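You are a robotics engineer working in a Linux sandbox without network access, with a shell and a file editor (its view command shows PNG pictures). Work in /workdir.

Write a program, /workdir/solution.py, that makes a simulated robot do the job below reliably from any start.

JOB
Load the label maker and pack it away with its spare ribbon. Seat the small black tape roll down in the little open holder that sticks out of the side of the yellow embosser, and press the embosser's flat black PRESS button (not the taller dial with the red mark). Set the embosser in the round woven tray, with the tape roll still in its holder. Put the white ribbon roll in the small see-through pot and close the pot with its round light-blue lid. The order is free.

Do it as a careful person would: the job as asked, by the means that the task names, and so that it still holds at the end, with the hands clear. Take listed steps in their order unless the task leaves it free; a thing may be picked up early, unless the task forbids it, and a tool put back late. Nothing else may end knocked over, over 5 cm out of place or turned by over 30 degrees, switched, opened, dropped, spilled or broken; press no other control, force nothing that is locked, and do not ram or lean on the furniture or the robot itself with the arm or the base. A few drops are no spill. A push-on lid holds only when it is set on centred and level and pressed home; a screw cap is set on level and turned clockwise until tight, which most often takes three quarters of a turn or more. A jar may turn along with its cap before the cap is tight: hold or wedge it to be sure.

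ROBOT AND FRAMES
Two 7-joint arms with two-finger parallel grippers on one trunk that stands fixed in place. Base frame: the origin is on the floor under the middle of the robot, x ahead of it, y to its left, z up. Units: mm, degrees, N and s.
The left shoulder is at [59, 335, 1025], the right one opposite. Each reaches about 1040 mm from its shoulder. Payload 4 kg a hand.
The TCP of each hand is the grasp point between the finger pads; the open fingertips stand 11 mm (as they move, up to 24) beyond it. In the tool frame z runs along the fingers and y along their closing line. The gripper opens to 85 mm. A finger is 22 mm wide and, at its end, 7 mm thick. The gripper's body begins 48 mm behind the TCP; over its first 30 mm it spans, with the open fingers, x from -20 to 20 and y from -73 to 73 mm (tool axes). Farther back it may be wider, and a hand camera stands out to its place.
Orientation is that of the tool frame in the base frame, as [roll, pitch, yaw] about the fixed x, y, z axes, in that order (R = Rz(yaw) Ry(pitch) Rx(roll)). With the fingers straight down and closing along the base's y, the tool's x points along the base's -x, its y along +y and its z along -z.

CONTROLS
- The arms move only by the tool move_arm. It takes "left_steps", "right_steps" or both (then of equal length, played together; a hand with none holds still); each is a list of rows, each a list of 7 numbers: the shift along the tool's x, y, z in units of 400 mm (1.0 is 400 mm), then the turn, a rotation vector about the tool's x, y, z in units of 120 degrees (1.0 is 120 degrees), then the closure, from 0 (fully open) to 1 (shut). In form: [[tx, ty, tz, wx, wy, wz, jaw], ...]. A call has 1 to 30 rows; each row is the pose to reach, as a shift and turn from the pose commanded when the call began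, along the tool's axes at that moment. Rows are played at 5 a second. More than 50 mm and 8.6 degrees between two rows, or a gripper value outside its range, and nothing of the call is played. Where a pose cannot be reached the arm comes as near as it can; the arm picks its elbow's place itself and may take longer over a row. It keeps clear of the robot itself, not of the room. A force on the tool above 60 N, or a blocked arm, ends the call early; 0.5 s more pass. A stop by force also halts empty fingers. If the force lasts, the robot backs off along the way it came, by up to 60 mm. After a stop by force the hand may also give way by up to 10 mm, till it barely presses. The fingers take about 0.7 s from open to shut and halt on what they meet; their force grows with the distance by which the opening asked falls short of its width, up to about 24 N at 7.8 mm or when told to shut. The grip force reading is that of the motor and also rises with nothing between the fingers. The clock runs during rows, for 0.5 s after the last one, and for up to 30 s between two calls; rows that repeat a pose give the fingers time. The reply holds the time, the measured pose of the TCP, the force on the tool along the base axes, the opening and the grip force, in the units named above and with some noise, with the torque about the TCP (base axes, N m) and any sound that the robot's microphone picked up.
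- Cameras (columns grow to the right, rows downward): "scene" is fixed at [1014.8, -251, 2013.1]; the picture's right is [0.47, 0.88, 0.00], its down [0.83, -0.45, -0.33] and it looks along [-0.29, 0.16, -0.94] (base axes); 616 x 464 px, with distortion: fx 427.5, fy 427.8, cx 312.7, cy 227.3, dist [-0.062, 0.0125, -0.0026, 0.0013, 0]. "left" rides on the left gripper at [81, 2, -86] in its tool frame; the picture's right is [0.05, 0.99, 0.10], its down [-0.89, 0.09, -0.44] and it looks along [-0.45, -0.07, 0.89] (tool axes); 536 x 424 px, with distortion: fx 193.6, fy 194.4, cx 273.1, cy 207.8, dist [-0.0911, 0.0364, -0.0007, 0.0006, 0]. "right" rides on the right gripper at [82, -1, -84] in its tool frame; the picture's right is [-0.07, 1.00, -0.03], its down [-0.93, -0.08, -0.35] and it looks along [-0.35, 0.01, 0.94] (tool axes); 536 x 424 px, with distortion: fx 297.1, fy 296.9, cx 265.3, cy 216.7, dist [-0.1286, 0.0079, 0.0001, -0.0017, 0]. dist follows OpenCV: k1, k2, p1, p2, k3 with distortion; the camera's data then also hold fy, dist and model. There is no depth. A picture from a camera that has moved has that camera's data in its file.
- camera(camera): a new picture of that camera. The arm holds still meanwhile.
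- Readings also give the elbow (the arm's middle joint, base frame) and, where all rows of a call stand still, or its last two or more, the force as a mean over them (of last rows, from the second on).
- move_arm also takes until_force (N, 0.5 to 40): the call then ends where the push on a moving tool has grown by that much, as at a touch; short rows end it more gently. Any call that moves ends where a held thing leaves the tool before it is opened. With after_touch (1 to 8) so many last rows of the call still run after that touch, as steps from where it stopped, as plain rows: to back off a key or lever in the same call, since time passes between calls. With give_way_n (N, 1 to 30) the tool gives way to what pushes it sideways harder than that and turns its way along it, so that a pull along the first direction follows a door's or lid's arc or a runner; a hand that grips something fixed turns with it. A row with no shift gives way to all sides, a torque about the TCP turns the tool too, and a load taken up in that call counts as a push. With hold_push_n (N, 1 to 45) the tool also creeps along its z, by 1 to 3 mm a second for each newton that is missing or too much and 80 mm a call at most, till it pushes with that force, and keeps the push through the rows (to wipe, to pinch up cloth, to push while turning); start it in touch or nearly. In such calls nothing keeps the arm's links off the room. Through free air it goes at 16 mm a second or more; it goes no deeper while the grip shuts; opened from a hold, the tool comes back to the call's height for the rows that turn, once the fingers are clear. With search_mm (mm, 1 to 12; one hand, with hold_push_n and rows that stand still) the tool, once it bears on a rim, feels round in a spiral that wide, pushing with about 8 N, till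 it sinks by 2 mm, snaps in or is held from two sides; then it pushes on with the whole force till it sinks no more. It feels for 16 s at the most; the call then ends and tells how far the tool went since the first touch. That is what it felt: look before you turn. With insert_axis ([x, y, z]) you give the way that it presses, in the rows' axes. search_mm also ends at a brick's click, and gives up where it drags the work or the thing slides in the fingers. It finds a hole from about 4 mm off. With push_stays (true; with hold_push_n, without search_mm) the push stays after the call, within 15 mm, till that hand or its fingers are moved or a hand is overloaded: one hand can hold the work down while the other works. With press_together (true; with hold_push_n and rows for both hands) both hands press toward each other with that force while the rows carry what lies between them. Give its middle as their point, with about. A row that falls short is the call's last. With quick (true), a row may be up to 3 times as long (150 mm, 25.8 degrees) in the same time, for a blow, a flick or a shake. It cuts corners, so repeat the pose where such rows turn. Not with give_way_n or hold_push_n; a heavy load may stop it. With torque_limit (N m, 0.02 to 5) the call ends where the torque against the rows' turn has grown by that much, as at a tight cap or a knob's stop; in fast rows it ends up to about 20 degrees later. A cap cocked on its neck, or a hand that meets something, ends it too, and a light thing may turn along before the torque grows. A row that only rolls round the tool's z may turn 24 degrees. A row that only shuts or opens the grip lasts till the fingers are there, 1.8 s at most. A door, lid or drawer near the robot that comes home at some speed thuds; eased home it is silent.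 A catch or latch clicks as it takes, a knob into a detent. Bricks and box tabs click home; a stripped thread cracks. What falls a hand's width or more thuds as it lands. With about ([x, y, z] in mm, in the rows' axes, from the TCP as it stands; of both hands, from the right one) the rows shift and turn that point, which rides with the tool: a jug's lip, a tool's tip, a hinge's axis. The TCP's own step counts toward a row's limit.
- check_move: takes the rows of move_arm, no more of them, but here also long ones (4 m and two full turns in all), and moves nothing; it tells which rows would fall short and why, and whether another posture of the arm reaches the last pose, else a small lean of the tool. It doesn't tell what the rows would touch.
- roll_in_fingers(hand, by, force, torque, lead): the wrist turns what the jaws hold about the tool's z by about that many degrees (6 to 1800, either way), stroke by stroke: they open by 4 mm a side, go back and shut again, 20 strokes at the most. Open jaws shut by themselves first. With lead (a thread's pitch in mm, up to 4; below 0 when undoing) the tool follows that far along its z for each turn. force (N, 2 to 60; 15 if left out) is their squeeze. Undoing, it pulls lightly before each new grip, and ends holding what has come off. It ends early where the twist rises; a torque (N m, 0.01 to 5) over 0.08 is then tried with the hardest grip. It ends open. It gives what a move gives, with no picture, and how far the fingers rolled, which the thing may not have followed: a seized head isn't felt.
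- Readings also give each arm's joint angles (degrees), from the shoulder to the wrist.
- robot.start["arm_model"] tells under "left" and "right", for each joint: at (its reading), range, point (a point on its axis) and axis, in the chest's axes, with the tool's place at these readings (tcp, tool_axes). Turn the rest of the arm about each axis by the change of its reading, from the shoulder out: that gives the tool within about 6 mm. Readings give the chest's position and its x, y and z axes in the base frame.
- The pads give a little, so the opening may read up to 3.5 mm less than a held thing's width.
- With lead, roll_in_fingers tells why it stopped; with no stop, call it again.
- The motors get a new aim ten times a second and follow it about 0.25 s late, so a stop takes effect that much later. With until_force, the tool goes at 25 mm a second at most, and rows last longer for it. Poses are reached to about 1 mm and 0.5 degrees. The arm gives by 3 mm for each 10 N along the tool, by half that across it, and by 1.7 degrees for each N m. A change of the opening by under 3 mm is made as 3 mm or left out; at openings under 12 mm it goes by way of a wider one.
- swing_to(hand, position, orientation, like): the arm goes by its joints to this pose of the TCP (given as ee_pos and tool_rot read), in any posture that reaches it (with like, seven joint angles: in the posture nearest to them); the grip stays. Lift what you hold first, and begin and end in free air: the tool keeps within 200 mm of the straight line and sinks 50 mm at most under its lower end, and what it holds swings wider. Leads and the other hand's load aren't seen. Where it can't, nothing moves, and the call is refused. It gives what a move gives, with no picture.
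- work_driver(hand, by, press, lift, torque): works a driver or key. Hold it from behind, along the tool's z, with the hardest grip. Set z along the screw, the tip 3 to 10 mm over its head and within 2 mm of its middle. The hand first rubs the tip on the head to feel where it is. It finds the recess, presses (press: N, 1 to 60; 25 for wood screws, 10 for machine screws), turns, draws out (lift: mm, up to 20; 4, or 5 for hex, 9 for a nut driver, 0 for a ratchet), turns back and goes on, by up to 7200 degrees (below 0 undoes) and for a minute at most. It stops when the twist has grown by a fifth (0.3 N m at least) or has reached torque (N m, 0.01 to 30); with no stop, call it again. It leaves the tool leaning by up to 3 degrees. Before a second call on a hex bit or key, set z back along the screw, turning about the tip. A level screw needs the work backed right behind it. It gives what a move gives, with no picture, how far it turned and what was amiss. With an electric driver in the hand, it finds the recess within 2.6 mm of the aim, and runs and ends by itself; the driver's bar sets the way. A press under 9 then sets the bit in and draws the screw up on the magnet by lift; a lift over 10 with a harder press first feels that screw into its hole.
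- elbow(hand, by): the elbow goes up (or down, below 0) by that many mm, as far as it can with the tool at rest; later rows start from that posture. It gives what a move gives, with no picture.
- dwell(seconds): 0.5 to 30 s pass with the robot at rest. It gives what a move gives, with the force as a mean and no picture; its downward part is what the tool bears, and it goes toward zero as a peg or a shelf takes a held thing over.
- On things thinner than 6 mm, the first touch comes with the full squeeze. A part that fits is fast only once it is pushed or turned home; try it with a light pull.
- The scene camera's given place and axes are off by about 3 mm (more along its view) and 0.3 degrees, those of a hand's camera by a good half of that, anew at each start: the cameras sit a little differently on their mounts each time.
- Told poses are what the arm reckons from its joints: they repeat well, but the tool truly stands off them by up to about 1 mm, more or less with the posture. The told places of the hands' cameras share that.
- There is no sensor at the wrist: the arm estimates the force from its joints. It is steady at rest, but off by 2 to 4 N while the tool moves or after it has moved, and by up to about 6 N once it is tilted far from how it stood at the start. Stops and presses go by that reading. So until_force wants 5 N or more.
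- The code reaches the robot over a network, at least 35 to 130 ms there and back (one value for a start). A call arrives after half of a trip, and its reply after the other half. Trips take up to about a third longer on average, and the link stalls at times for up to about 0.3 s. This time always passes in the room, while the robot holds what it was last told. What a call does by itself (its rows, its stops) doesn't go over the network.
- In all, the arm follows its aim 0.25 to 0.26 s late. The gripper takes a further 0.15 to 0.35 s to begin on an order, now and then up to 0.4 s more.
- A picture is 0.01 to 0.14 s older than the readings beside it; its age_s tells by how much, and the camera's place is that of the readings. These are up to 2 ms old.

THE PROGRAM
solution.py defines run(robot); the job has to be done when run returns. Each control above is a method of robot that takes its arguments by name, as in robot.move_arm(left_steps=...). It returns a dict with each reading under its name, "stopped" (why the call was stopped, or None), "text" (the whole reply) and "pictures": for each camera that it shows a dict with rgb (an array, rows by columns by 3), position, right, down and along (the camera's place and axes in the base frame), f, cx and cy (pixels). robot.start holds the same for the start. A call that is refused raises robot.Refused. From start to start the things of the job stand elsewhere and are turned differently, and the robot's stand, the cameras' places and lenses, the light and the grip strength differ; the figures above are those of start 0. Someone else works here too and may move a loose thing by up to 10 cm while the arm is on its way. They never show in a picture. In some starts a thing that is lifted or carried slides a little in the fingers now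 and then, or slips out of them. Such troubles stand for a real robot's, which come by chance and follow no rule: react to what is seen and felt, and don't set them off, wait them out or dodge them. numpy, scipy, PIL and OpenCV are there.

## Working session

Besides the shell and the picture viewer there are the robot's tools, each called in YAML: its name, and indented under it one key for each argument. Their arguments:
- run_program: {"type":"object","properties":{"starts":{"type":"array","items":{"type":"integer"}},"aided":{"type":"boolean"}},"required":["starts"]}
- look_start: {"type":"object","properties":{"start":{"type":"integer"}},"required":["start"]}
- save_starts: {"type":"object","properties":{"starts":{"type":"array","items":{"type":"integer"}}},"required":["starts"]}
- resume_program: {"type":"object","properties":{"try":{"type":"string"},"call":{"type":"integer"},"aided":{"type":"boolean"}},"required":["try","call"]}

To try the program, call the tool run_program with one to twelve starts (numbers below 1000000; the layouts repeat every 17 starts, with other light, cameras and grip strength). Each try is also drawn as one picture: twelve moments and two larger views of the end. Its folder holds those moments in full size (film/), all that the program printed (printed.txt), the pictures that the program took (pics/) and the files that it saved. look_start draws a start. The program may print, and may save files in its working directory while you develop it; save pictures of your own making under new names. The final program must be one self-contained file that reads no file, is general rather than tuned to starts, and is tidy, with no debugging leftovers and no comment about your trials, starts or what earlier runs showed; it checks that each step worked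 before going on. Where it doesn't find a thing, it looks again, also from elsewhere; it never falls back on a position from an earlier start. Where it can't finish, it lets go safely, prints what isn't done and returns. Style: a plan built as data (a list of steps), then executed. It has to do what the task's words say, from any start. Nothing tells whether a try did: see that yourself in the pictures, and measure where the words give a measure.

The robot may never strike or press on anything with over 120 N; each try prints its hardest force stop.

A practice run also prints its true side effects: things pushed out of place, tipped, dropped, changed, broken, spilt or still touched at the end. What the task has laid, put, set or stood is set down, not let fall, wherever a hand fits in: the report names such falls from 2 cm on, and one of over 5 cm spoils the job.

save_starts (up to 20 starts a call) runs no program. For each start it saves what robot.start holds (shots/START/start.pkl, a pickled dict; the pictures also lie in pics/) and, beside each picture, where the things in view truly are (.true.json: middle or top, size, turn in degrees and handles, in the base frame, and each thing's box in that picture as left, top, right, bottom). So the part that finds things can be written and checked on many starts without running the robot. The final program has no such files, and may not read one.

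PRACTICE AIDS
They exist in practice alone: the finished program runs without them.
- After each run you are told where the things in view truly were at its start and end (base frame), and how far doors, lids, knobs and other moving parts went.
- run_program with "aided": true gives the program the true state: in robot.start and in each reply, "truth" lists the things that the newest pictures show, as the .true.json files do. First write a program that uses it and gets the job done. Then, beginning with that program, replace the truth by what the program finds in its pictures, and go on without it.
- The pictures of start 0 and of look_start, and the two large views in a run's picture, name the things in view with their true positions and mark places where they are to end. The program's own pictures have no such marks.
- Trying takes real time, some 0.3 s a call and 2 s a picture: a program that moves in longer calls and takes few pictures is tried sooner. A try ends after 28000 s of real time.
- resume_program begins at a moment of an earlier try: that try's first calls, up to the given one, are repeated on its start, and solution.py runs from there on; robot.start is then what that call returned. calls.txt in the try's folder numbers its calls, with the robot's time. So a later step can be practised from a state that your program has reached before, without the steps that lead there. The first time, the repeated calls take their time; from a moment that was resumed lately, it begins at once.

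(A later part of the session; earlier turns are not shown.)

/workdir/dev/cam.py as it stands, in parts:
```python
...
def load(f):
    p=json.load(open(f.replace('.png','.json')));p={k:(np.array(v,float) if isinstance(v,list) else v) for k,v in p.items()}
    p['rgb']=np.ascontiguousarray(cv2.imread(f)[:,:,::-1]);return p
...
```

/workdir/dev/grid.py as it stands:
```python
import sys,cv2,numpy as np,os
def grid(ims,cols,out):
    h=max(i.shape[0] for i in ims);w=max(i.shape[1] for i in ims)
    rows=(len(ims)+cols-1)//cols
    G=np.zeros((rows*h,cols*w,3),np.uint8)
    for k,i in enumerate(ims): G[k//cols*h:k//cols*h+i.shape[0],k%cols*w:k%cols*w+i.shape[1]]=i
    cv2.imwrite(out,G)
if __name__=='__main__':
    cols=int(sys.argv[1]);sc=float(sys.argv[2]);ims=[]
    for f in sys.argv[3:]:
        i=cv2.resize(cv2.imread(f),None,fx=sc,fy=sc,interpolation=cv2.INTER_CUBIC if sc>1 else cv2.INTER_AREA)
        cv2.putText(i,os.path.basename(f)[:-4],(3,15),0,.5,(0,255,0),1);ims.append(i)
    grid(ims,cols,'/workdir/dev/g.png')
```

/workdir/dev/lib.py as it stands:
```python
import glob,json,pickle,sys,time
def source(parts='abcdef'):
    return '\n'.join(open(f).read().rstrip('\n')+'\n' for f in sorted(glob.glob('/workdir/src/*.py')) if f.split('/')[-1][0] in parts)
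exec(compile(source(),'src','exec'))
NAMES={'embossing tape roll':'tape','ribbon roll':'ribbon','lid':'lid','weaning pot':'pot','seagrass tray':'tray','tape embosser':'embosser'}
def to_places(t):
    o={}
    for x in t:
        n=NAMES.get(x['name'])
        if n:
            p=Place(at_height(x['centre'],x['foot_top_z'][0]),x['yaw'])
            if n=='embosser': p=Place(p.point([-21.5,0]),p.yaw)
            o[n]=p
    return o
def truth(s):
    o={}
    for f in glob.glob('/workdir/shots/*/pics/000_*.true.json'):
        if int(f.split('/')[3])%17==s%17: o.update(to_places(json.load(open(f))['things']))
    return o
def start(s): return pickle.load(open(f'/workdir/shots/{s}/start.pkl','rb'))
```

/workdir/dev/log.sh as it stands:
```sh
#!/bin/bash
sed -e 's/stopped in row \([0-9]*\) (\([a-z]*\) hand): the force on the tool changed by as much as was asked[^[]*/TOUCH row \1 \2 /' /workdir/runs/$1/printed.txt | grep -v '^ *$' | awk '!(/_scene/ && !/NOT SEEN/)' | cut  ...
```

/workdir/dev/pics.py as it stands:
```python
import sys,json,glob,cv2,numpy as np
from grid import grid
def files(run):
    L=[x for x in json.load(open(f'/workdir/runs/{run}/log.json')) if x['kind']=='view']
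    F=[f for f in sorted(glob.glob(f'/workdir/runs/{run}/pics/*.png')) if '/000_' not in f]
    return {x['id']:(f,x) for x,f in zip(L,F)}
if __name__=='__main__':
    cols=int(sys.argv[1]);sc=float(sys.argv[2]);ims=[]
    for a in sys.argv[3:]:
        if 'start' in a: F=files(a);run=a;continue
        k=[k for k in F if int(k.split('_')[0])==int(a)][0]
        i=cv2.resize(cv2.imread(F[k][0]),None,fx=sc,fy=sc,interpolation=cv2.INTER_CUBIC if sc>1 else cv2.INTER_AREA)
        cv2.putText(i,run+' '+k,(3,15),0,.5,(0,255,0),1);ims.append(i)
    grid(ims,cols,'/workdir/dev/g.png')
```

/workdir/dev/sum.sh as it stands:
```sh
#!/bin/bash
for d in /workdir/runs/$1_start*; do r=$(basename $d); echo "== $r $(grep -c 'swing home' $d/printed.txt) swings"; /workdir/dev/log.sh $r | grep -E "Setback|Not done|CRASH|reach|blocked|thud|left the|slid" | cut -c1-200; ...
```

run_program:
  starts: [12,13,15,16,17,18,20,22,29,31,32,33]
  aided: true

```text
start 12: the program ran to its end; ended at 251 s after 137 calls; force stops 0; side effects: none; picture: runs/020_start12/film.png
truly, at the start (base frame, mm): embossing tape roll middle [640.0, -191.0, 909.0], turned 125.0 degrees; tape embosser tape bay top [767.0, -92.0, 912.0], turned -174.0 degrees; tape embosser press button middle [835.0, -110.0, 951.0], slid to -0.0 (shut 0.0, open 3.0); tape embosser middle [809.0, -68.0, 925.0], turned -174.0 degrees; seagrass tray middle [756.0, -421.0, 927.0], turned -85.0 degrees; ribbon roll middle [657.0, 30.0, 913.0], turned -54.0 degrees; weaning pot middle [795.0, 117.0, 926.0], turned 47.0 degrees; lid middle [652.0, 161.0, 908.0], turned -68.0 degrees
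truly, at the end (base frame, mm): embossing tape roll middle [733.0, -484.0, 925.0], turned -175.0 degrees; tape embosser tape bay top [734.0, -484.0, 918.0], turned -112.0 degrees; tape embosser press button middle [781.0, -432.0, 957.0], slid to -0.0 (shut 0.0, open 3.0); tape embosser middle [731.0, -435.0, 931.0], turned -112.0 degrees; seagrass tray middle [757.0, -424.0, 927.0], turned -85.0 degrees; tape embosser size wheel middle [707.0, -402.0, 965.0], turned to 0.0 degrees (shut 0.0, open 180.0); stained shirt middle [737.0, 494.0, 915.0], turned -92.0 degrees; stain brush middle [717.0, 297.0, 920.0], turned 54.0 degrees
truly, parts that move: tape embosser press button slides from 0 (shut) to 3 (open) mm: -0 at the start, -0 to 3 on the way, -0 at the end; tape embosser size wheel turns from 0 (shut) to 180 (open) degrees: 0 at the start, 0 to 0 on the way, 0 at the end; sorting island whites bin turns from 0 (shut) to 38 (open) degrees: -0 at the start, -0 to -0 on the way, -0 at the end; sorting island darks bin turns from 0 (shut) to 38 (open) degrees: -0 at the start, -0 to -0 on the way, -0 at the end; sorting island colours bin turns from 0 (shut) to 38 (open) degrees: -0 at the start, -0 to -0 on the way, -0 at the end

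start 13: the program ran to its end; ended at 237 s after 132 calls; force stops 0; side effects: none; picture: runs/020_start13/film.png
truly, at the start (base frame, mm): embossing tape roll middle [681.0, -57.0, 903.0], turned 36.0 degrees; tape embosser tape bay top [653.0, 150.0, 906.0], turned 97.0 degrees; tape embosser press button middle [636.0, 82.0, 946.0], slid to -0.0 (shut 0.0, open 3.0); tape embosser middle [678.0, 108.0, 920.0], turned 97.0 degrees; seagrass tray middle [714.0, -282.0, 921.0], turned -176.0 degrees; ribbon roll middle [604.0, -110.0, 907.0], turned -93.0 degrees; weaning pot middle [751.0, 348.0, 921.0], turned 163.0 degrees; stain brush middle [642.0, 408.0, 914.0], turned 17.0 degrees; lid middle [687.0, 243.0, 902.0], turned -78.0 degrees
truly, at the end (base frame, mm): embossing tape roll middle [651.0, -232.0, 919.0], turned -5.0 degrees; tape embosser tape bay top [651.0, -235.0, 912.0], turned 119.0 degrees; tape embosser press button middle [662.0, -305.0, 952.0], slid to -0.0 (shut 0.0, open 3.0); tape embosser middle [691.0, -264.0, 926.0], turned 119.0 degrees; seagrass tray middle [714.0, -282.0, 921.0], turned -176.0 degrees; weaning pot middle [749.0, 346.0, 921.0], turned 160.0 degrees; stain brush middle [642.0, 408.0, 914.0], turned 17.0 degrees; stained shirt middle [665.0, 581.0, 910.0], turned -93.0 degrees; lid middle [749.0, 346.0, 944.0], turned -69.0 degrees; tape embosser size wheel middle [732.0, -266.0, 959.0], turned to 0.0 degrees (shut 0.0, open 180.0)
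truly, parts that move: tape embosser press button slides from 0 (shut) to 3 (open) mm: -0 at the start, -0 to 3 on the way, -0 at the end; tape embosser size wheel turns from 0 (shut) to 180 (open) degrees: 0 at the start, 0 to 0 on the way, 0 at the end; sorting island colours bin turns from 0 (shut) to 38 (open) degrees: -0 at the start, -0 to -0 on the way, -0 at the end; sorting island darks bin turns from 0 (shut) to 38 (open) degrees: -0 at the start, -0 to -0 on the way, -0 at the end

start 15: the program ran to its end; ended at 275 s after 152 calls; force stops 0; side effects: none; picture: runs/020_start15/film.png
truly, at the start (base frame, mm): embossing tape roll middle [728.0, 145.0, 913.0], turned 89.0 degrees; tape embosser tape bay top [835.0, -34.0, 916.0], turned -86.0 degrees; tape embosser press button middle [855.0, 34.0, 956.0], slid to -0.0 (shut 0.0, open 3.0); tape embosser middle [812.0, 10.0, 930.0], turned -86.0 degrees; seagrass tray middle [779.0, -276.0, 931.0], turned 174.0 degrees; ribbon roll middle [627.0, -86.0, 917.0], turned 72.0 degrees; weaning pot middle [635.0, 43.0, 931.0], turned 165.0 degrees; lid middle [597.0, 287.0, 912.0], turned -121.0 degrees; stain brush middle [594.0, 392.0, 924.0], turned 36.0 degrees
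truly, at the end (base frame, mm): embossing tape roll middle [767.0, -336.0, 929.0], turned 130.0 degrees; tape embosser tape bay top [766.0, -337.0, 922.0], turned -100.0 degrees; tape embosser press button middle [802.0, -276.0, 962.0], slid to -0.0 (shut 0.0, open 3.0); tape embosser middle [754.0, -289.0, 936.0], turned -100.0 degrees; seagrass tray middle [779.0, -276.0, 931.0], turned 174.0 degrees; stain brush middle [594.0, 392.0, 924.0], turned 36.0 degrees; stained shirt middle [644.0, 603.0, 920.0], turned -86.0 degrees; tape embosser size wheel middle [723.0, -262.0, 969.0], turned to 0.0 degrees (shut 0.0, open 180.0); worn sock middle [816.0, 450.0, 910.0], its own corners [[779.0, 532.0, 910.0], [781.0, 372.0, 910.0], [850.0, 368.0, 910.0], [847.0, 529.0, 910.0]], 100% lying open; worn sock middle [807.0, 640.0, 910.0], its own corners [[777.0, 725.0, 910.0], [765.0, 565.0, 910.0], [833.0, 555.0, 910.0], [845.0, 716.0, 910.0]], 100% lying open
truly, parts that move: tape embosser press button slides from 0 (shut) to 3 (open) mm: -0 at the start, -0 to 1.9 on the way, -0 at the end; tape embosser size wheel turns from 0 (shut) to 180 (open) degrees: 0 at the start, 0 to 0 on the way, 0 at the end; sorting island colours bin turns from 0 (shut) to 38 (open) degrees: -0 at the start, -0 to -0 on the way, -0 at the end

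start 16: the program ran to its end; ended at 226 s after 129 calls; force stops 0; side effects: none; picture: runs/020_start16/film.png
truly, at the start (base frame, mm): embossing tape roll middle [636.0, 39.0, 911.0], turned -146.0 degrees; tape embosser tape bay top [875.0, 34.0, 914.0], turned -85.0 degrees; tape embosser press button middle [893.0, 102.0, 953.0], slid to -0.0 (shut 0.0, open 3.0); tape embosser middle [850.0, 77.0, 927.0], turned -85.0 degrees; seagrass tray middle [737.0, -281.0, 929.0], turned -69.0 degrees; ribbon roll middle [669.0, 242.0, 915.0], turned 49.0 degrees; weaning pot middle [657.0, 152.0, 928.0], turned 98.0 degrees; lid middle [670.0, 364.0, 910.0], turned -70.0 degrees; stain brush middle [710.0, 468.0, 922.0], turned 32.0 degrees; stained shirt middle [665.0, 623.0, 917.0], turned -89.0 degrees
truly, at the end (base frame, mm): embossing tape roll middle [722.0, -341.0, 927.0], turned -88.0 degrees; tape embosser tape bay top [722.0, -340.0, 920.0], turned -100.0 degrees; tape embosser press button middle [759.0, -280.0, 959.0], slid to -0.0 (shut 0.0, open 3.0); tape embosser middle [710.0, -293.0, 933.0], turned -100.0 degrees; seagrass tray middle [735.0, -280.0, 929.0], turned -69.0 degrees; weaning pot middle [659.0, 153.0, 928.0], turned 99.0 degrees; stained shirt middle [665.0, 623.0, 917.0], turned -89.0 degrees; stain brush middle [710.0, 468.0, 922.0], turned 32.0 degrees; tape embosser size wheel middle [680.0, -266.0, 967.0], turned to 0.0 degrees (shut 0.0, open 180.0)
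truly, parts that move: tape embosser press button slides from 0 (shut) to 3 (open) mm: -0 at the start, -0 to 2 on the way, -0 at the end; tape embosser size wheel turns from 0 (shut) to 180 (open) degrees: 0 at the start, 0 to 0 on the way, 0 at the end; sorting island whites bin turns from 0 (shut) to 38 (open) degrees: -0 at the start, -0 to -0 on the way, -0 at the end; sorting island colours bin turns from 0 (shut) to 38 (open) degrees: -0 at the start, -0 to -0 on the way, -0 at the end

start 17: the program ran to its end; ended at 221 s after 124 calls; force stops 0; side effects: tape embosser was let fall 4 cm into its place; picture: runs/020_start17/film.png
truly, at the start (base frame, mm): embossing tape roll middle [639.0, -203.0, 910.0], turned 17.0 degrees; tape embosser tape bay top [825.0, -166.0, 913.0], turned -105.0 degrees; tape embosser press button middle [866.0, -108.0, 953.0], slid to -0.0 (shut 0.0, open 3.0); tape embosser middle [817.0, -118.0, 927.0], turned -105.0 degrees; seagrass tray middle [725.0, -442.0, 928.0], turned -8.0 degrees; ribbon roll middle [641.0, -70.0, 914.0], turned 81.0 degrees; weaning pot middle [815.0, 263.0, 928.0], turned 95.0 degrees
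truly, at the end (base frame, mm): embossing tape roll middle [712.0, -545.0, 926.0], turned 85.0 degrees; tape embosser tape bay top [711.0, -545.0, 919.0], turned -94.0 degrees; tape embosser press button middle [741.0, -481.0, 959.0], slid to -0.0 (shut 0.0, open 3.0); tape embosser middle [695.0, -499.0, 933.0], turned -94.0 degrees; seagrass tray middle [726.0, -444.0, 928.0], turned -8.0 degrees; tape embosser size wheel middle [662.0, -475.0, 966.0], turned to 0.0 degrees (shut 0.0, open 180.0); stained shirt middle [738.0, 490.0, 917.0], turned -92.0 degrees; stain brush middle [722.0, 342.0, 921.0], turned 13.0 degrees
truly, parts that move: tape embosser press button slides from 0 (shut) to 3 (open) mm: -0 at the start, -0 to 3 on the way, -0 at the end; tape embosser size wheel turns from 0 (shut) to 180 (open) degrees: 0 at the start, 0 to 0 on the way, 0 at the end; sorting island colours bin turns from 0 (shut) to 38 (open) degrees: -0 at the start, -0 to -0 on the way, -0 at the end; sorting island darks bin turns from 0 (shut) to 38 (open) degrees: -0 at the start, -0 to -0 on the way, -0 at the end

start 18: the program ran to its end; ended at 206 s after 110 calls; force stops 0; side effects: none; picture: runs/020_start18/film.png
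truly, at the start (base frame, mm): embossing tape roll middle [664.0, -14.0, 905.0], turned -80.0 degrees; tape embosser tape bay top [848.0, 5.0, 908.0], turned -5.0 degrees; tape embosser press button middle [784.0, 35.0, 948.0], slid to -0.0 (shut 0.0, open 3.0); tape embosser middle [802.0, -11.0, 922.0], turned -5.0 degrees; seagrass tray middle [774.0, -291.0, 923.0], turned -3.0 degrees; ribbon roll middle [605.0, -9.0, 909.0], turned -93.0 degrees; weaning pot middle [609.0, 341.0, 923.0], turned -18.0 degrees
truly, at the end (base frame, mm): embossing tape roll middle [813.0, -266.0, 921.0], turned -98.0 degrees; tape embosser tape bay top [813.0, -265.0, 914.0], turned 9.0 degrees; tape embosser press button middle [744.0, -251.0, 954.0], slid to -0.0 (shut 0.0, open 3.0); tape embosser middle [772.0, -292.0, 928.0], turned 9.0 degrees; seagrass tray middle [774.0, -290.0, 923.0], turned -3.0 degrees; lid middle [607.0, 342.0, 945.0], turned -6.0 degrees; stained shirt middle [709.0, 595.0, 912.0], turned -91.0 degrees; stain brush middle [716.0, 386.0, 916.0], turned 40.0 degrees; tape embosser size wheel middle [757.0, -330.0, 961.0], turned to 0.0 degrees (shut 0.0, open 180.0)
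truly, parts that move: tape embosser press button slides from 0 (shut) to 3 (open) mm: -0 at the start, -0 to 3 on the way, -0 at the end; sorting island whites bin turns from 0 (shut) to 38 (open) degrees: -0 at the start, -0 to -0 on the way, -0 at the end; tape embosser size wheel turns from 0 (shut) to 180 (open) degrees: 0 at the start, 0 to 0 on the way, 0 at the end; sorting island colours bin turns from 0 (shut) to 38 (open) degrees: -0 at the start, -0 to -0 on the way, -0 at the end

start 20: the program ran to its end; ended at 212 s after 115 calls; force stops 0; side effects: none; picture: runs/020_start20/film.png
truly, at the start (base frame, mm): embossing tape roll middle [698.0, 234.0, 907.0], turned -159.0 degrees; tape embosser tape bay top [837.0, 58.0, 910.0], turned -82.0 degrees; tape embosser press button middle [853.0, 126.0, 950.0], slid to -0.0 (shut 0.0, open 3.0); tape embosser middle [811.0, 99.0, 924.0], turned -82.0 degrees; seagrass tray middle [780.0, -171.0, 925.0], turned 110.0 degrees; ribbon roll middle [579.0, 203.0, 911.0], turned 120.0 degrees; weaning pot middle [715.0, 361.0, 925.0], turned -7.0 degrees; lid middle [640.0, 417.0, 906.0], turned -81.0 degrees; stain brush middle [599.0, 497.0, 918.0], turned 60.0 degrees
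truly, at the end (base frame, mm): embossing tape roll middle [767.0, -235.0, 923.0], turned -134.0 degrees; tape embosser tape bay top [767.0, -233.0, 916.0], turned -100.0 degrees; tape embosser press button middle [804.0, -172.0, 956.0], slid to -0.0 (shut 0.0, open 3.0); tape embosser middle [755.0, -185.0, 930.0], turned -100.0 degrees; seagrass tray middle [780.0, -171.0, 925.0], turned 111.0 degrees; stain brush middle [599.0, 497.0, 918.0], turned 60.0 degrees; stained shirt middle [654.0, 672.0, 914.0], turned -84.0 degrees; lid middle [716.0, 361.0, 947.0], turned 12.0 degrees; worn sock middle [832.0, 527.0, 904.0], its own corners [[791.0, 607.0, 904.0], [800.0, 447.0, 904.0], [869.0, 446.0, 904.0], [860.0, 607.0, 904.0]], 100% lying open
truly, parts that move: tape embosser press button slides from 0 (shut) to 3 (open) mm: -0 at the start, -0 to 3 on the way, -0 at the end; tape embosser size wheel turns from 0 (shut) to 180 (open) degrees: 0 at the start, 0 to 0 on the way, 0 at the end; sorting island colours bin turns from 0 (shut) to 38 (open) degrees: -0 at the start, -0 to -0 on the way, -0 at the end

start 22: the program ran to its end; ended at 273 s after 145 calls; force stops 0; side effects: none; picture: runs/020_start22/film.png
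truly, at the start (base frame, mm): embossing tape roll middle [643.0, 202.0, 912.0], turned 101.0 degrees; tape embosser tape bay top [729.0, 125.0, 915.0], turned 100.0 degrees; tape embosser press button middle [717.0, 55.0, 954.0], slid to -0.0 (shut 0.0, open 3.0); tape embosser middle [757.0, 84.0, 928.0], turned 100.0 degrees; seagrass tray middle [731.0, -263.0, 930.0], turned -120.0 degrees; ribbon roll middle [619.0, 110.0, 916.0], turned 141.0 degrees; weaning pot middle [737.0, 233.0, 929.0], turned -17.0 degrees; lid middle [644.0, 377.0, 911.0], turned -127.0 degrees
truly, at the end (base frame, mm): embossing tape roll middle [696.0, -190.0, 928.0], turned -80.0 degrees; tape embosser tape bay top [697.0, -192.0, 921.0], turned 110.0 degrees; tape embosser press button middle [696.0, -262.0, 960.0], slid to -0.0 (shut 0.0, open 3.0); tape embosser middle [731.0, -226.0, 934.0], turned 110.0 degrees; seagrass tray middle [731.0, -263.0, 930.0], turned -120.0 degrees; stained shirt middle [713.0, 633.0, 918.0], turned -86.0 degrees; stain brush middle [733.0, 439.0, 923.0], turned -23.0 degrees; lid middle [735.0, 233.0, 952.0], turned -140.0 degrees
truly, parts that move: tape embosser press button slides from 0 (shut) to 3 (open) mm: -0 at the start, -0 to 2 on the way, -0 at the end; tape embosser size wheel turns from 0 (shut) to 180 (open) degrees: 0 at the start, 0 to 0 on the way, 0 at the end; sorting island colours bin turns from 0 (shut) to 38 (open) degrees: -0 at the start, -0 to -0 on the way, -0 at the end; sorting island darks bin turns from 0 (shut) to 38 (open) degrees: -0 at the start, -0 to -0 on the way, -0 at the end; sorting island whites bin turns from 0 (shut) to 38 (open) degrees: -0 at the start, -0 to -0 on the way, -0 at the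 end

start 29: the program ran to its end; ended at 260 s after 142 calls; force stops 0; side effects: none; picture: runs/020_start29/film.png
truly, at the start (base frame, mm): embossing tape roll middle [640.0, -191.0, 909.0], turned 125.0 degrees; tape embosser tape bay top [767.0, -92.0, 912.0], turned -174.0 degrees; tape embosser press button middle [835.0, -110.0, 951.0], slid to -0.0 (shut 0.0, open 3.0); tape embosser middle [809.0, -68.0, 925.0], turned -174.0 degrees; seagrass tray middle [756.0, -421.0, 927.0], turned -85.0 degrees; ribbon roll middle [657.0, 30.0, 913.0], turned -54.0 degrees; weaning pot middle [795.0, 117.0, 926.0], turned 47.0 degrees; lid middle [652.0, 161.0, 908.0], turned -68.0 degrees
truly, at the end (base frame, mm): embossing tape roll middle [727.0, -467.0, 925.0], turned 176.0 degrees; tape embosser tape bay top [728.0, -468.0, 918.0], turned -120.0 degrees; tape embosser press button middle [783.0, -424.0, 957.0], slid to -0.0 (shut 0.0, open 3.0); tape embosser middle [733.0, -420.0, 931.0], turned -120.0 degrees; seagrass tray middle [755.0, -420.0, 927.0], turned -85.0 degrees; weaning pot middle [787.0, 134.0, 926.0], turned 48.0 degrees; tape embosser size wheel middle [714.0, -383.0, 965.0], turned to 0.0 degrees (shut 0.0, open 180.0); stained shirt middle [737.0, 494.0, 915.0], turned -92.0 degrees; stain brush middle [717.0, 297.0, 920.0], turned 54.0 degrees
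truly, parts that move: tape embosser press button slides from 0 (shut) to 3 (open) mm: -0 at the start, -0 to 3 on the way, -0 at the end; tape embosser size wheel turns from 0 (shut) to 180 (open) degrees: 0 at the start, 0 to 0 on the way, 0 at the end; sorting island whites bin turns from 0 (shut) to 38 (open) degrees: -0 at the start, -0 to -0 on the way, -0 at the end; sorting island colours bin turns from 0 (shut) to 38 (open) degrees: -0 at the start, -0 to -0 on the way, -0 at the end

start 31: the program ran to its end; ended at 215 s after 124 calls; force stops 0; side effects: none; picture: runs/020_start31/film.png
truly, at the start (base frame, mm): embossing tape roll middle [568.0, 193.0, 905.0], turned 79.0 degrees; tape embosser tape bay top [679.0, 48.0, 908.0], turned 94.0 degrees; tape embosser press button middle [658.0, -19.0, 948.0], slid to -0.0 (shut 0.0, open 3.0); tape embosser middle [702.0, 5.0, 922.0], turned 94.0 degrees; seagrass tray middle [710.0, -263.0, 923.0], turned -102.0 degrees; ribbon roll middle [602.0, -102.0, 909.0], turned -66.0 degrees; weaning pot middle [710.0, 249.0, 923.0], turned -98.0 degrees; lid middle [592.0, 302.0, 904.0], turned -55.0 degrees; stain brush middle [666.0, 377.0, 916.0], turned 18.0 degrees; tape embosser size wheel middle [738.0, -14.0, 955.0], turned to 0.0 degrees (shut 0.0, open 180.0)
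truly, at the end (base frame, mm): embossing tape roll middle [664.0, -206.0, 921.0], turned -26.0 degrees; tape embosser tape bay top [664.0, -208.0, 914.0], turned 99.0 degrees; tape embosser press button middle [650.0, -277.0, 954.0], slid to -0.0 (shut 0.0, open 3.0); tape embosser middle [691.0, -249.0, 928.0], turned 99.0 degrees; seagrass tray middle [710.0, -263.0, 923.0], turned -102.0 degrees; weaning pot middle [710.0, 250.0, 923.0], turned -96.0 degrees; stained shirt middle [653.0, 531.0, 912.0], turned -94.0 degrees; stain brush middle [666.0, 377.0, 916.0], turned 18.0 degrees; lid middle [710.0, 250.0, 945.0], turned -109.0 degrees; tape embosser size wheel middle [729.0, -264.0, 961.0], turned to 0.0 degrees (shut 0.0, open 180.0); worn sock middle [816.0, 597.0, 902.0], its own corners [[786.0, 682.0, 902.0], [774.0, 522.0, 902.0], [842.0, 513.0, 902.0], [855.0, 673.0, 902.0]], 100% lying open
truly, parts that move: tape embosser press button slides from 0 (shut) to 3 (open) mm: -0 at the start, -0 to 3 on the way, -0 at the end; tape embosser size wheel turns from 0 (shut) to 180 (open) degrees: 0 at the start, 0 to 0 on the way, 0 at the end; sorting island colours bin turns from 0 (shut) to 38 (open) degrees: -0 at the start, -0 to -0 on the way, -0 at the end

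start 32: the program ran to its end; ended at 222 s after 126 calls; force stops 0; side effects: none; picture: runs/020_start32/film.png
truly, at the start (base frame, mm): embossing tape roll middle [728.0, 145.0, 913.0], turned 89.0 degrees; tape embosser tape bay top [835.0, -34.0, 916.0], turned -86.0 degrees; tape embosser press button middle [855.0, 34.0, 956.0], slid to -0.0 (shut 0.0, open 3.0); tape embosser middle [812.0, 10.0, 930.0], turned -86.0 degrees; seagrass tray middle [779.0, -276.0, 931.0], turned 174.0 degrees; ribbon roll middle [627.0, -86.0, 917.0], turned 72.0 degrees; weaning pot middle [635.0, 43.0, 931.0], turned 165.0 degrees; lid middle [597.0, 287.0, 912.0], turned -121.0 degrees; stain brush middle [594.0, 392.0, 924.0], turned 36.0 degrees
truly, at the end (base frame, mm): embossing tape roll middle [768.0, -340.0, 929.0], turned 129.0 degrees; tape embosser tape bay top [767.0, -339.0, 922.0], turned -100.0 degrees; tape embosser press button middle [803.0, -278.0, 962.0], slid to -0.0 (shut 0.0, open 3.0); tape embosser middle [755.0, -292.0, 936.0], turned -100.0 degrees; seagrass tray middle [779.0, -276.0, 931.0], turned 174.0 degrees; stain brush middle [594.0, 392.0, 924.0], turned 36.0 degrees; stained shirt middle [644.0, 603.0, 920.0], turned -86.0 degrees; tape embosser size wheel middle [725.0, -264.0, 969.0], turned to 0.0 degrees (shut 0.0, open 180.0); worn sock middle [816.0, 450.0, 910.0], its own corners [[779.0, 532.0, 910.0], [781.0, 372.0, 910.0], [850.0, 368.0, 910.0], [847.0, 529.0, 910.0]], 100% lying open
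truly, parts that move: tape embosser press button slides from 0 (shut) to 3 (open) mm: -0 at the start, -0 to 3 on the way, -0 at the end; tape embosser size wheel turns from 0 (shut) to 180 (open) degrees: 0 at the start, 0 to 0 on the way, 0 at the end; sorting island colours bin turns from 0 (shut) to 38 (open) degrees: -0 at the start, -0 to -0 on the way, -0 at the end

start 33: the program ran to its end; ended at 217 s after 125 calls; force stops 0; side effects: none; picture: runs/020_start33/film.png
truly, at the start (base frame, mm): embossing tape roll middle [636.0, 39.0, 911.0], turned -146.0 degrees; tape embosser tape bay top [875.0, 34.0, 914.0], turned -85.0 degrees; tape embosser press button middle [893.0, 102.0, 953.0], slid to -0.0 (shut 0.0, open 3.0); tape embosser middle [850.0, 77.0, 927.0], turned -85.0 degrees; seagrass tray middle [737.0, -281.0, 929.0], turned -69.0 degrees; ribbon roll middle [668.0, 242.0, 915.0], turned 49.0 degrees; weaning pot middle [657.0, 152.0, 928.0], turned 98.0 degrees
truly, at the end (base frame, mm): embossing tape roll middle [725.0, -340.0, 927.0], turned -99.0 degrees; tape embosser tape bay top [724.0, -339.0, 920.0], turned -100.0 degrees; tape embosser press button middle [760.0, -279.0, 959.0], slid to -0.0 (shut 0.0, open 3.0); tape embosser middle [712.0, -292.0, 933.0], turned -100.0 degrees; seagrass tray middle [735.0, -279.0, 929.0], turned -69.0 degrees; weaning pot middle [657.0, 152.0, 928.0], turned 98.0 degrees; stained shirt middle [664.0, 623.0, 917.0], turned -89.0 degrees; stain brush middle [710.0, 468.0, 922.0], turned 32.0 degrees; tape embosser size wheel middle [681.0, -265.0, 967.0], turned to 0.0 degrees (shut 0.0, open 180.0)
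truly, parts that move: tape embosser press button slides from 0 (shut) to 3 (open) mm: -0 at the start, -0 to 3 on the way, -0 at the end; tape embosser size wheel turns from 0 (shut) to 180 (open) degrees: 0 at the start, 0 to 0 on the way, 0 at the end; sorting island whites bin turns from 0 (shut) to 38 (open) degrees: -0 at the start, -0 to -0 on the way, -0 at the end; sorting island colours bin turns from 0 (shut) to 38 (open) degrees: -0 at the start, -0 to -0 on the way, -0 at the end
```

```bash
cd /workdir; dev/sum.sh 020; dev/log.sh 020_start17 200 | sed -n 1,60p
```

```text
== 020_start12 2 swings
== 020_start13 2 swings
    #75 t153.6 stopped in row 7 (left hand): the held thing left the tool; the commanded pose is now the measured one ['heard: thud'] [([637.8, 105.6, 1020.1], [-0.1, -0.3, 1.4], 0.0)]
Setback: stopped in row 7 (left hand): the held thing left the tool; the commanded pose is now the measured one
== 020_start15 2 swings
    #49 t105.5 stopped in row 6 (right hand): the held thing left the tool; the commanded pose is now the measured one ['heard: thud'] [([723.6, -55.7, 1029.5], [0.2, -0.5, 1.3], 0.0)]
Setback: stopped in row 6 (right hand): the held thing left the tool; the commanded pose is now the measured one
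Setback: the pot is no longer under the ribbon
== 020_start16 2 swings
Setback: the ribbon is not between the fingers
== 020_start17 2 swings
== 020_start18 2 swings
== 020_start20 2 swings
== 020_start22 2 swings
Setback: something is in the way beside the embosser
    #62 t144.0 stopped in row 15 (right hand): the held thing left the tool; the commanded pose is now the measured one [] [([657.2, -11.8, 1029.0], [-0.4, 2.3, -0.2], 0.0)]
Setback: stopped in row 15 (right hand): the held thing left the tool; the commanded pose is now the measured one
== 020_start29 2 swings
== 020_start31 2 swings
== 020_start32 2 swings
== 020_start33 2 swings
    swing home left t 6.7
    swing home right t 13.3
#2 t13.3 survey
#3 t13.3 feel_counter
    lower short 0.0 give [0.3 0.  0.4]
    #6 t23.5 TOUCH row 9 left [] [([640.1, 178.0, 928.1], [0.3, 0.0, -0.6], 0.0)]
    #7 t24.7 TOUCH row 3 left [] [([640.0, 178.0, 928.1], [0.5, -0.5, -1.4], 0.0)]
    lower short 33.6 give [0. 0. 0.]
    floor 903.1 904.0
#7 t24.7 survey
    012_left ribbon [641.  -68.4 903.1] -0.0 like 1.50 err [ 0.   1.6 -0.9] -0.0 tilt 0
    014_left ribbon [641.4 -69.3 903.1] 0.0 like 1.46 err [ 0.4  0.7 -0.9] 0.0 tilt 0
    camera shift left -1.2
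    017_right tape [ 638.  -201.5  903.1] -0.0 like 1.50 err [-1.   1.5 -0.9] -0.0 tilt 0
    019_right tape [ 638.2 -201.2  903.1] -0.0 like 1.50 err [-0.8  1.8 -0.9] -0.0 tilt 0
    camera shift right -0.5
#19 t48.2 carry_embosser
#19 t48.2 inspect tray
    021_right tray [ 724.5 -440.4  903.1] -0.0 like 1.00 err [-0.5  1.6 -0.9] -0.0 tilt 0
#21 t51.1 inspect embosser
    023_right embosser [820.9 -96.  903.1] -104.7 like 1.48 err [-1.6  1.2 -0.9] 0.3 tilt 0
    carry cost 26 Place(foot=array([ 701.5, -434.4,  908.4]), yaw=-90) 66.0
    026_right embosser [821.4 -96.1 903.1] -104.5 like 0.86 err [-1.1  1.2 -0.9] 0.5 tilt 0
#26 t63.3 move_embosser
    give [array([ 6.3, 12.6, -0.3]), array([ -1.2, -11.6,  -0.4])]
    give [array([ 7.3, 13. , -4.2]), array([ -0.9, -10.8,  -3.3])]
    give [array([  7.7,  10.4, -19.5]), array([ -2.3, -11.7,  -1.6])]
      ~ embosser now [ 704.9 -436.6  945. ] (was [822.6 -97.2 904. ]) tilt 15
#36 t85.3 inspect embosser
      ~ embosser now [ 696.5 -477.6  910. ] (was [ 704.9 -436.6  945. ]) tilt 0
    040_right embosser [ 695.  -475.5  908.4] -94.1 like 1.07 err [-1.5  2.1 -1.6] -0.1 tilt 0
    042_right embosser [ 695.8 -476.   908.4] -94.5 like 1.45 err [-0.7  1.6 -1.6] -0.5 tilt 0
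#42 t96.8 pick_up tape
    044_right tape [ 638.4 -201.4  903.1] 0.0 like 1.50 err [-0.6  1.6 -0.9] 0.0 tilt 0
    lower short 0.0 give [-0.2  0.6 -0.7]
    047_right stands_at tape [-0.2 -0.1  0. ] 0.97
#48 t107.5 put_in_place tape
      ~ tape now [ 681. -600.  998.] (was [ 639. -203.  904.]) tilt 6
    051_right held lean 3 gap 31.5 drift [0.1 2.5 0. ] offset [ -0.1   1.9 -27.5] true [ -1.8  -0.2 -26.2] tilt 6
    051_right embosser [ 694.6 -478.2  908.4] -94.4 like 1.25 err [-1.9 -0.7 -1.6] -0.4 tilt 0
    lower short 0.0 give [-0.2  1.  -1.2]
      ~ tape now [ 711. -544.  939.] (was [ 681. -600.  998.]) tilt 0
    054_right held lean 3 gap 31.5 drift [0.1 2.5 0. ] offset [ -0.1   1.9 -27.5] true [ -1.3   0.3 -26.7] tilt 0
    054_right stands_at embosser [-0.5  0.2  0. ] 0.80
    lower short 0.0 give [0.3 0.6 0.1]
    060_right embosser [ 694.5 -478.1  908.4] -94.3 like 1.28 err [-2.  -0.5 -1.6] -0.3 tilt 0
    060_right tape [ 709.9 -545.4  918.1] -0.0 like 0.69 err [-2.1 -0.4 -1.9] -0.0 tilt 0
#60 t123.9 press embosser click
    062_right embosser [ 695.5 -476.2  908.4] -94.3 like 1.31 err [-1.   1.4 -1.6] -0.3 tilt 0
    lower short 0.0 give [-0.4  1.3 -0.3]
    #65 t132.4  ['heard: click'] [([744.7, -479.5, 984.5], [-3.2, -2.2, 3.5], 0.0)]
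#66 t133.7 pick_up ribbon
    070_left ribbon [641.5 -68.7 903.1] 0.0 like 1.34 err [ 0.5  1.3 -0.9] 0.0 tilt 0
    lower short 0.0 give [ 0.4 -0.7  0.1]
    073_left stands_at ribbon [-0.5 -0.5  0. ] 0.96
#74 t149.7 put_in_place ribbon
      ~ ribbon now [731. 272. 992.] (was [641. -70. 904.]) tilt 0
    077_left held lean 18 gap 34.8 drift [0.3 0.4 0. ] offset [  9.1   0.5 -35.6] true [  7.9  -0.2 -35.2] tilt 0
    077_left pot [814.8 264.2 903.1] -0.0 like 1.50 err [-0.2  1.2 -0.9] -0.0 tilt 0
    lower short 0.0 give [ 0.5 -0.5 -0.5]
```

View /workdir/runs/020_start17/film.png

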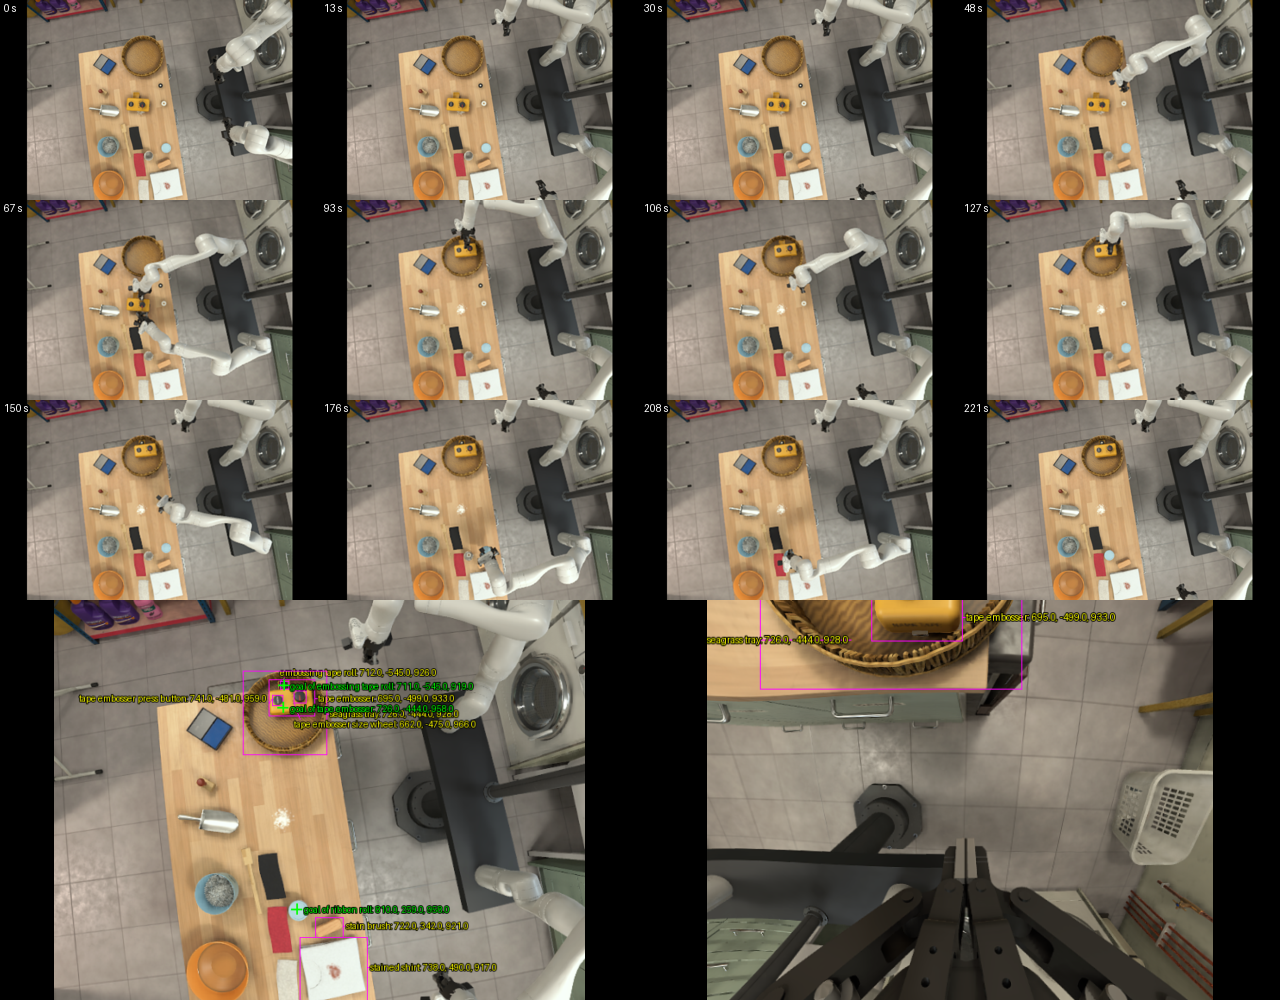

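```bash
cd /workdir; sed -n 24,42p runs/020_start17/calls.txt | cut -c1-260; python - <<'E'
import json
for x in json.load(open('runs/020_start17/log.json')):
    if x['kind']=='view' and 24<int(x['id'][:3])<41: print(x['id'],x['joints'],x['pose'][0],x['true']['embosser'])
E
for d in runs/020_* runs/019_* runs/013_start0; do echo $d; grep "    give" $d/printed.txt | tail -n +3 | tr '\n' ' '; grep "embosser now" $d/printed.txt | awk '{printf "%s ", $NF}'; echo; done; cd dev; python t3.py 0 12 8 | cut -c1-250
```

```text
24 61.6 s move_arm
25 63.3 s move_arm
26 63.4 s camera
27 66.7 s move_arm
28 69.1 s move_arm
29 71.5 s move_arm
30 77.3 s move_arm
31 77.3 s camera
32 78.1 s move_arm
33 80.0 s move_arm
34 81.8 s move_arm
35 83.6 s move_arm
36 85.3 s move_arm
37 86.7 s move_arm
38 92.9 s move_arm
39 95.0 s move_arm
40 95.0 s camera
41 96.8 s move_arm
42 96.9 s camera
026_right [7.7, 47.6, -5.3, 45.3, -4.9, 61.8, -20.3] [796.9, -157.5, 1017.6] [822.5646094697042, -97.23259473478504, 904.0, -105.0, 0]
031_right [-33.5, 42.6, -17.8, 56.6, -11.9, 70.4, 26.6] [692.2, -493.7, 1016.9] [704.8738484690747, -436.58181399102745, 945.0, -95.0, 15]
040_right [-12.9, 29.5, -5.7, 72.8, 3.3, 62.9, -2.0] [644.8, -426.1, 1026.9] [696.4997641854987, -477.55237291941376, 910.0, -94.0, 0]
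runs/020_start12
    give [array([-0.7, 11.6, -5.2]), array([  5.6, -13. ,  -2.2])]     give [array([10.6, 14.1,  1.7]), array([-5.7, -7.5,  0.5])]     give [array([10.1, 16.9, -4.1]), array([-4.1, -7.5, -5.7])]     give [array([ 9.7, 14.3, -8.1]), array([ -1.8, -11.1,  -2.6])] 0 4 
runs/020_start13
    give [array([-0.8,  9. , -6.2]), array([  4.4, -14.7,  -1.4])] 4 0 
runs/020_start15
    give [array([ 6.4, 12.6, -5.8]), array([-0.9, -9.2, -2.6])] 3 
runs/020_start16
    give [array([ 6.6, 12.2, -5.9]), array([  0.2, -11.6,  -0.6])] 5 
runs/020_start17
    give [array([  7.7,  10.4, -19.5]), array([ -2.3, -11.7,  -1.6])] 15 0 
runs/020_start18
    give [array([ 3.6, 11. , -3.7]), array([  1.3, -13.8,  -2.5])] 1 
runs/020_start20
    give [array([ 5.9, 12. , -4. ]), array([  0.7, -11.4,  -3.6])] 0 4 
runs/020_start22
    give [array([ 2.4, 10.5, -5.2]), array([  5.2, -14.3,  -1.3])] 0 4 0 
runs/020_start29
    give [array([-0.9, 10. , -5.4]), array([  5.1, -12.4,  -0.7])]     give [array([10.1, 14.4,  1.7]), array([-5.8, -7. ,  0.5])]     give [array([ 9.8, 15.9, -2.7]), array([-4.3, -7.5, -4.4])]     give [array([ 9. , 12.7, -8. ]), array([ -2.3, -10.6,  -2.2])] 0 4 
runs/020_start31
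    give [array([ 2.9, 11.9, -4.7]), array([  2.1, -14.5,  -2.1])] 3 
runs/020_start32
    give [array([ 6.4, 12. , -4.6]), array([ -0.9, -10.4,  -2.7])] 0 4 
runs/020_start33
    give [array([ 6.6, 11.9, -4.1]), array([  1. , -11.8,  -0.1])] 4 
runs/019_start1
    give [array([ 3.5, 10.6, -3.5]), array([  2.1, -13.3,  -0.7])] 1 
runs/019_start10
    give [array([ 8.3, 12.5, -3.6]), array([-1. , -9.4, -0.6])] 0 3 
runs/019_start11
    give [array([ 7. , 10.6, -6.8]), array([ -0.3, -13.5,  -1.5])] 3 
runs/019_start12
    give [array([-1.6,  9.3, -5.7]), array([  6.7, -14.7,  -1.6])]     give [array([10.6, 12.6,  2. ]), array([-6.7, -7.8, -0.2])]     give [array([10.3, 15.2, -2.8]), array([-4.7, -8.3, -5.6])]     give [array([10. , 12.9, -6.5]), array([ -2.4, -12.3,  -2.4])] 0 3 
runs/019_start2
    give [array([ 6.9, 11.4, -5.1]), array([ -0.8, -12.4,  -1.3])] 4 
runs/019_start4
    give [array([ 5. , 11.4, -8.3]), array([  0.5, -13.1,  -0.6])]     give [array([ 3. , 13. , -4.9]), array([  1.5, -12.3,  -3.6])]     give [array([ 2.2, 12.1, -0.4]), array([  0.7, -13.6,   0.4])]     give [array([ 3. , 13.2, -4.8]), array([  0.5, -11.7,  -2.5])]     give [array([ 6.7, 12.3, -6.4]), array([ -0.8, -11.2,  -1.4])]     give [array([ 3. , 12.8, -4.6]), array([  1. , -12.3,  -1.8])]     give [array([ 2.5, 12.5, -0.6]), array([  0.8, -12.6,   0.9])]     give [array([ 3.4, 13.2, -4.8]), array([  1.2, -11.5,  -1.9])]     give [array([ 7.1, 12.8, -6.1]), array([ -0.6, -10.8,  -0.5])]     give [array([ 3.6, 14.1, -5.1]), array([  1.4, -10.9,  -1.5])]     give [array([ 2.2, 12.1,  0.3]), array([  0.8, -13.1,   0.5])]     give [array([ 2.9, 13.5, -3.7]), array([  1.3, -11.6,  -2.7])]     give [array([ 6.8, 12. , -6.1]), array([ -1.4, -11.6,  -0.7])]     give [array([ 3. , 12.7, -3.5]), array([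  0.9, -12.3,  -2. ])]     give [array([ 1.8, 12.4, -0.3]), array([  1.1, -12.9,   0.5])]     give [array([ 2.7, 12.8, -4.6]), array([  1.4, -12.3,  -2.3])]     give [array([ 4.5, 11.8, -7.2]), array([  0.7, -13. ,   0.3])] 5 0 4 0 4 0 5 0 4 
runs/019_start6
    give [array([ 5.3, 12.4, -5.2]), array([  1.4, -13.1,  -1.6])] 3 0 
runs/019_start7
    give [array([ 1. , 11.3, -6.5]), array([  3.4, -13.3,  -0.2])] 4 0 
runs/019_start8
    give [array([ 8.8, 13. , -6.3]), array([ -2.8, -10.6,  -1.2])] 3 
runs/019_start9
    give [array([ 5.9, 11.3, -7.4]), array([ -1. , -12.4,  -1. ])] 4 
runs/013_start0
    give [array([ 8.8, 11.9, -8.8]), array([ -1.8, -10.5,  -0.8])] 0 0 4 
0 2.0s c27 yaw -105>-90 L66 | n180 lean 52 out 30 A h 23 m 50/59 c 100 m 16/2 c 2 | n0 lean 27 out 18 A h 28 m 66/43 c 70 m 94/71 c 27
     tape: right lean 3 cost 18 (put 17) az 2>76; ribbon: left lean 18 cost 3 (put 2) az -55>-5; lid: left lean 18 cost 3 (put 2) az -48>-5; 
12 3.3s c49 yaw -174>-144 L28 | n-90 lean 35 out 18 B h 23 m 56/62 c 26 m 59/66 c 18 | n90 lean 64 out 30 A h 24 m 35/39 c -1 m 58/58 c -3
12 4.0s c43 yaw -144>-120 L66 | n180 lean 57 out 18 A h 25 m 31/20 c 1 m 11/-1 c 1 | n0 lean 19 out 18 A h 25 m 78/61 c 73 m 76/51 c 34
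     tape: right lean 3 cost 13 (put 10) az -7>53; ribbon: left lean 21 cost 2 (put 0) az -77>-16; lid: left lean 21 cost 0 (put 0) az -16>-16; 
8 2.1s c32 yaw -28>-20 L66 | n90 lean 50 out 24 A h 24 m 49/59 c 81 m 33/18 c 3 | n-90 lean 13 out 12 A h 24 m 75/54 c 11 m 43/17 c 4
     tape: right lean 6 cost 20 (put 18) az -20>-20; ribbon: left lean 12 cost 6 (put 0) az -45>-10; lid: left lean 3 cost 0 (put 0) az -21>-10; 
```

```bash
cd /workdir; for d in runs/020_* runs/019_* runs/013_start0; do echo -n "$d "; grep "    give" $d/printed.txt | head -3 | python -c "
import sys,re,numpy as np
g=np.array([[float(x) for x in re.findall(r'-?\d+\.\d*',l)] for l in sys.stdin])
print('squeeze z',g[0,[2,5]],'lift',g[1,[2,5]],'sum',round((g[1]-g[0])[[2,5]].sum(),1),'end',g[2,[2,5]])"; done; cd dev; python pics.py 3 1 020_start17 26 31 40
```

```text
runs/020_start12 squeeze z [-0.1 -1.1] lift [-3.9 -2.6] sum -5.3 end [-5.2 -2.2]
runs/020_start13 squeeze z [0.7 1.8] lift [-1.9 -2.5] sum -6.9 end [-6.2 -1.4]
runs/020_start15 squeeze z [-0.5 -1.4] lift [-4.7 -5. ] sum -7.8 end [-5.8 -2.6]
runs/020_start16 squeeze z [ 0.4 -0.9] lift [-3.5 -3.9] sum -6.9 end [-5.9 -0.6]
runs/020_start17 squeeze z [-0.3 -0.4] lift [-4.2 -3.3] sum -6.8 end [-19.5  -1.6]
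runs/020_start18 squeeze z [-0.2 -0.8] lift [-2.4 -4.4] sum -5.8 end [-3.7 -2.5]
runs/020_start20 squeeze z [ 0.5 -1.4] lift [-3.  -5.3] sum -7.4 end [-4.  -3.6]
runs/020_start22 squeeze z [ 0.3 -0.2] lift [-3.9 -3.5] sum -7.5 end [-5.2 -1.3]
runs/020_start29 squeeze z [-0.  -0.3] lift [-3.9 -3. ] sum -6.6 end [-5.4 -0.7]
runs/020_start31 squeeze z [ 0.1 -0.5] lift [-3.7 -3.7] sum -7.0 end [-4.7 -2.1]
runs/020_start32 squeeze z [ 0.4 -1.3] lift [-4.7 -4.4] sum -8.2 end [-4.6 -2.7]
runs/020_start33 squeeze z [-0.4  0.6] lift [-3.7 -3.1] sum -7.0 end [-4.1 -0.1]
runs/019_start1 squeeze z [0.6 0.9] lift [-3.  -1.8] sum -6.3 end [-3.5 -0.7]
runs/019_start10 squeeze z [-0.5  0.1] lift [-3.9 -2.3] sum -5.8 end [-3.6 -0.6]
runs/019_start11 squeeze z [-0.7  0.5] lift [-5.8 -1.7] sum -7.3 end [-6.8 -1.5]
runs/019_start12 squeeze z [ 0.3 -0.6] lift [-4.2 -3.7] sum -7.6 end [-5.7 -1.6]
runs/019_start2 squeeze z [ 0.1 -1.4] lift [-4.  -4.4] sum -7.1 end [-5.1 -1.3]
runs/019_start4 squeeze z [-0.6  0. ] lift [-4.3 -2.5] sum -6.2 end [-8.3 -0.6]
runs/019_start6 squeeze z [-0.5  0.2] lift [-3.3 -3.2] sum -6.2 end [-5.2 -1.6]
runs/019_start7 squeeze z [-0.7  0.9] lift [-3.9 -1.3] sum -5.4 end [-6.5 -0.2]
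runs/019_start8 squeeze z [-0.4  0.1] lift [-3.2 -3.3] sum -6.2 end [-6.3 -1.2]
runs/019_start9 squeeze z [-1.   0.8] lift [-5.  -2.6] sum -7.4 end [-7.4 -1. ]
runs/013_start0 squeeze z [-1.2  1.6] lift [-4.5 -1. ] sum -5.9 end [-8.8 -0.8]
```

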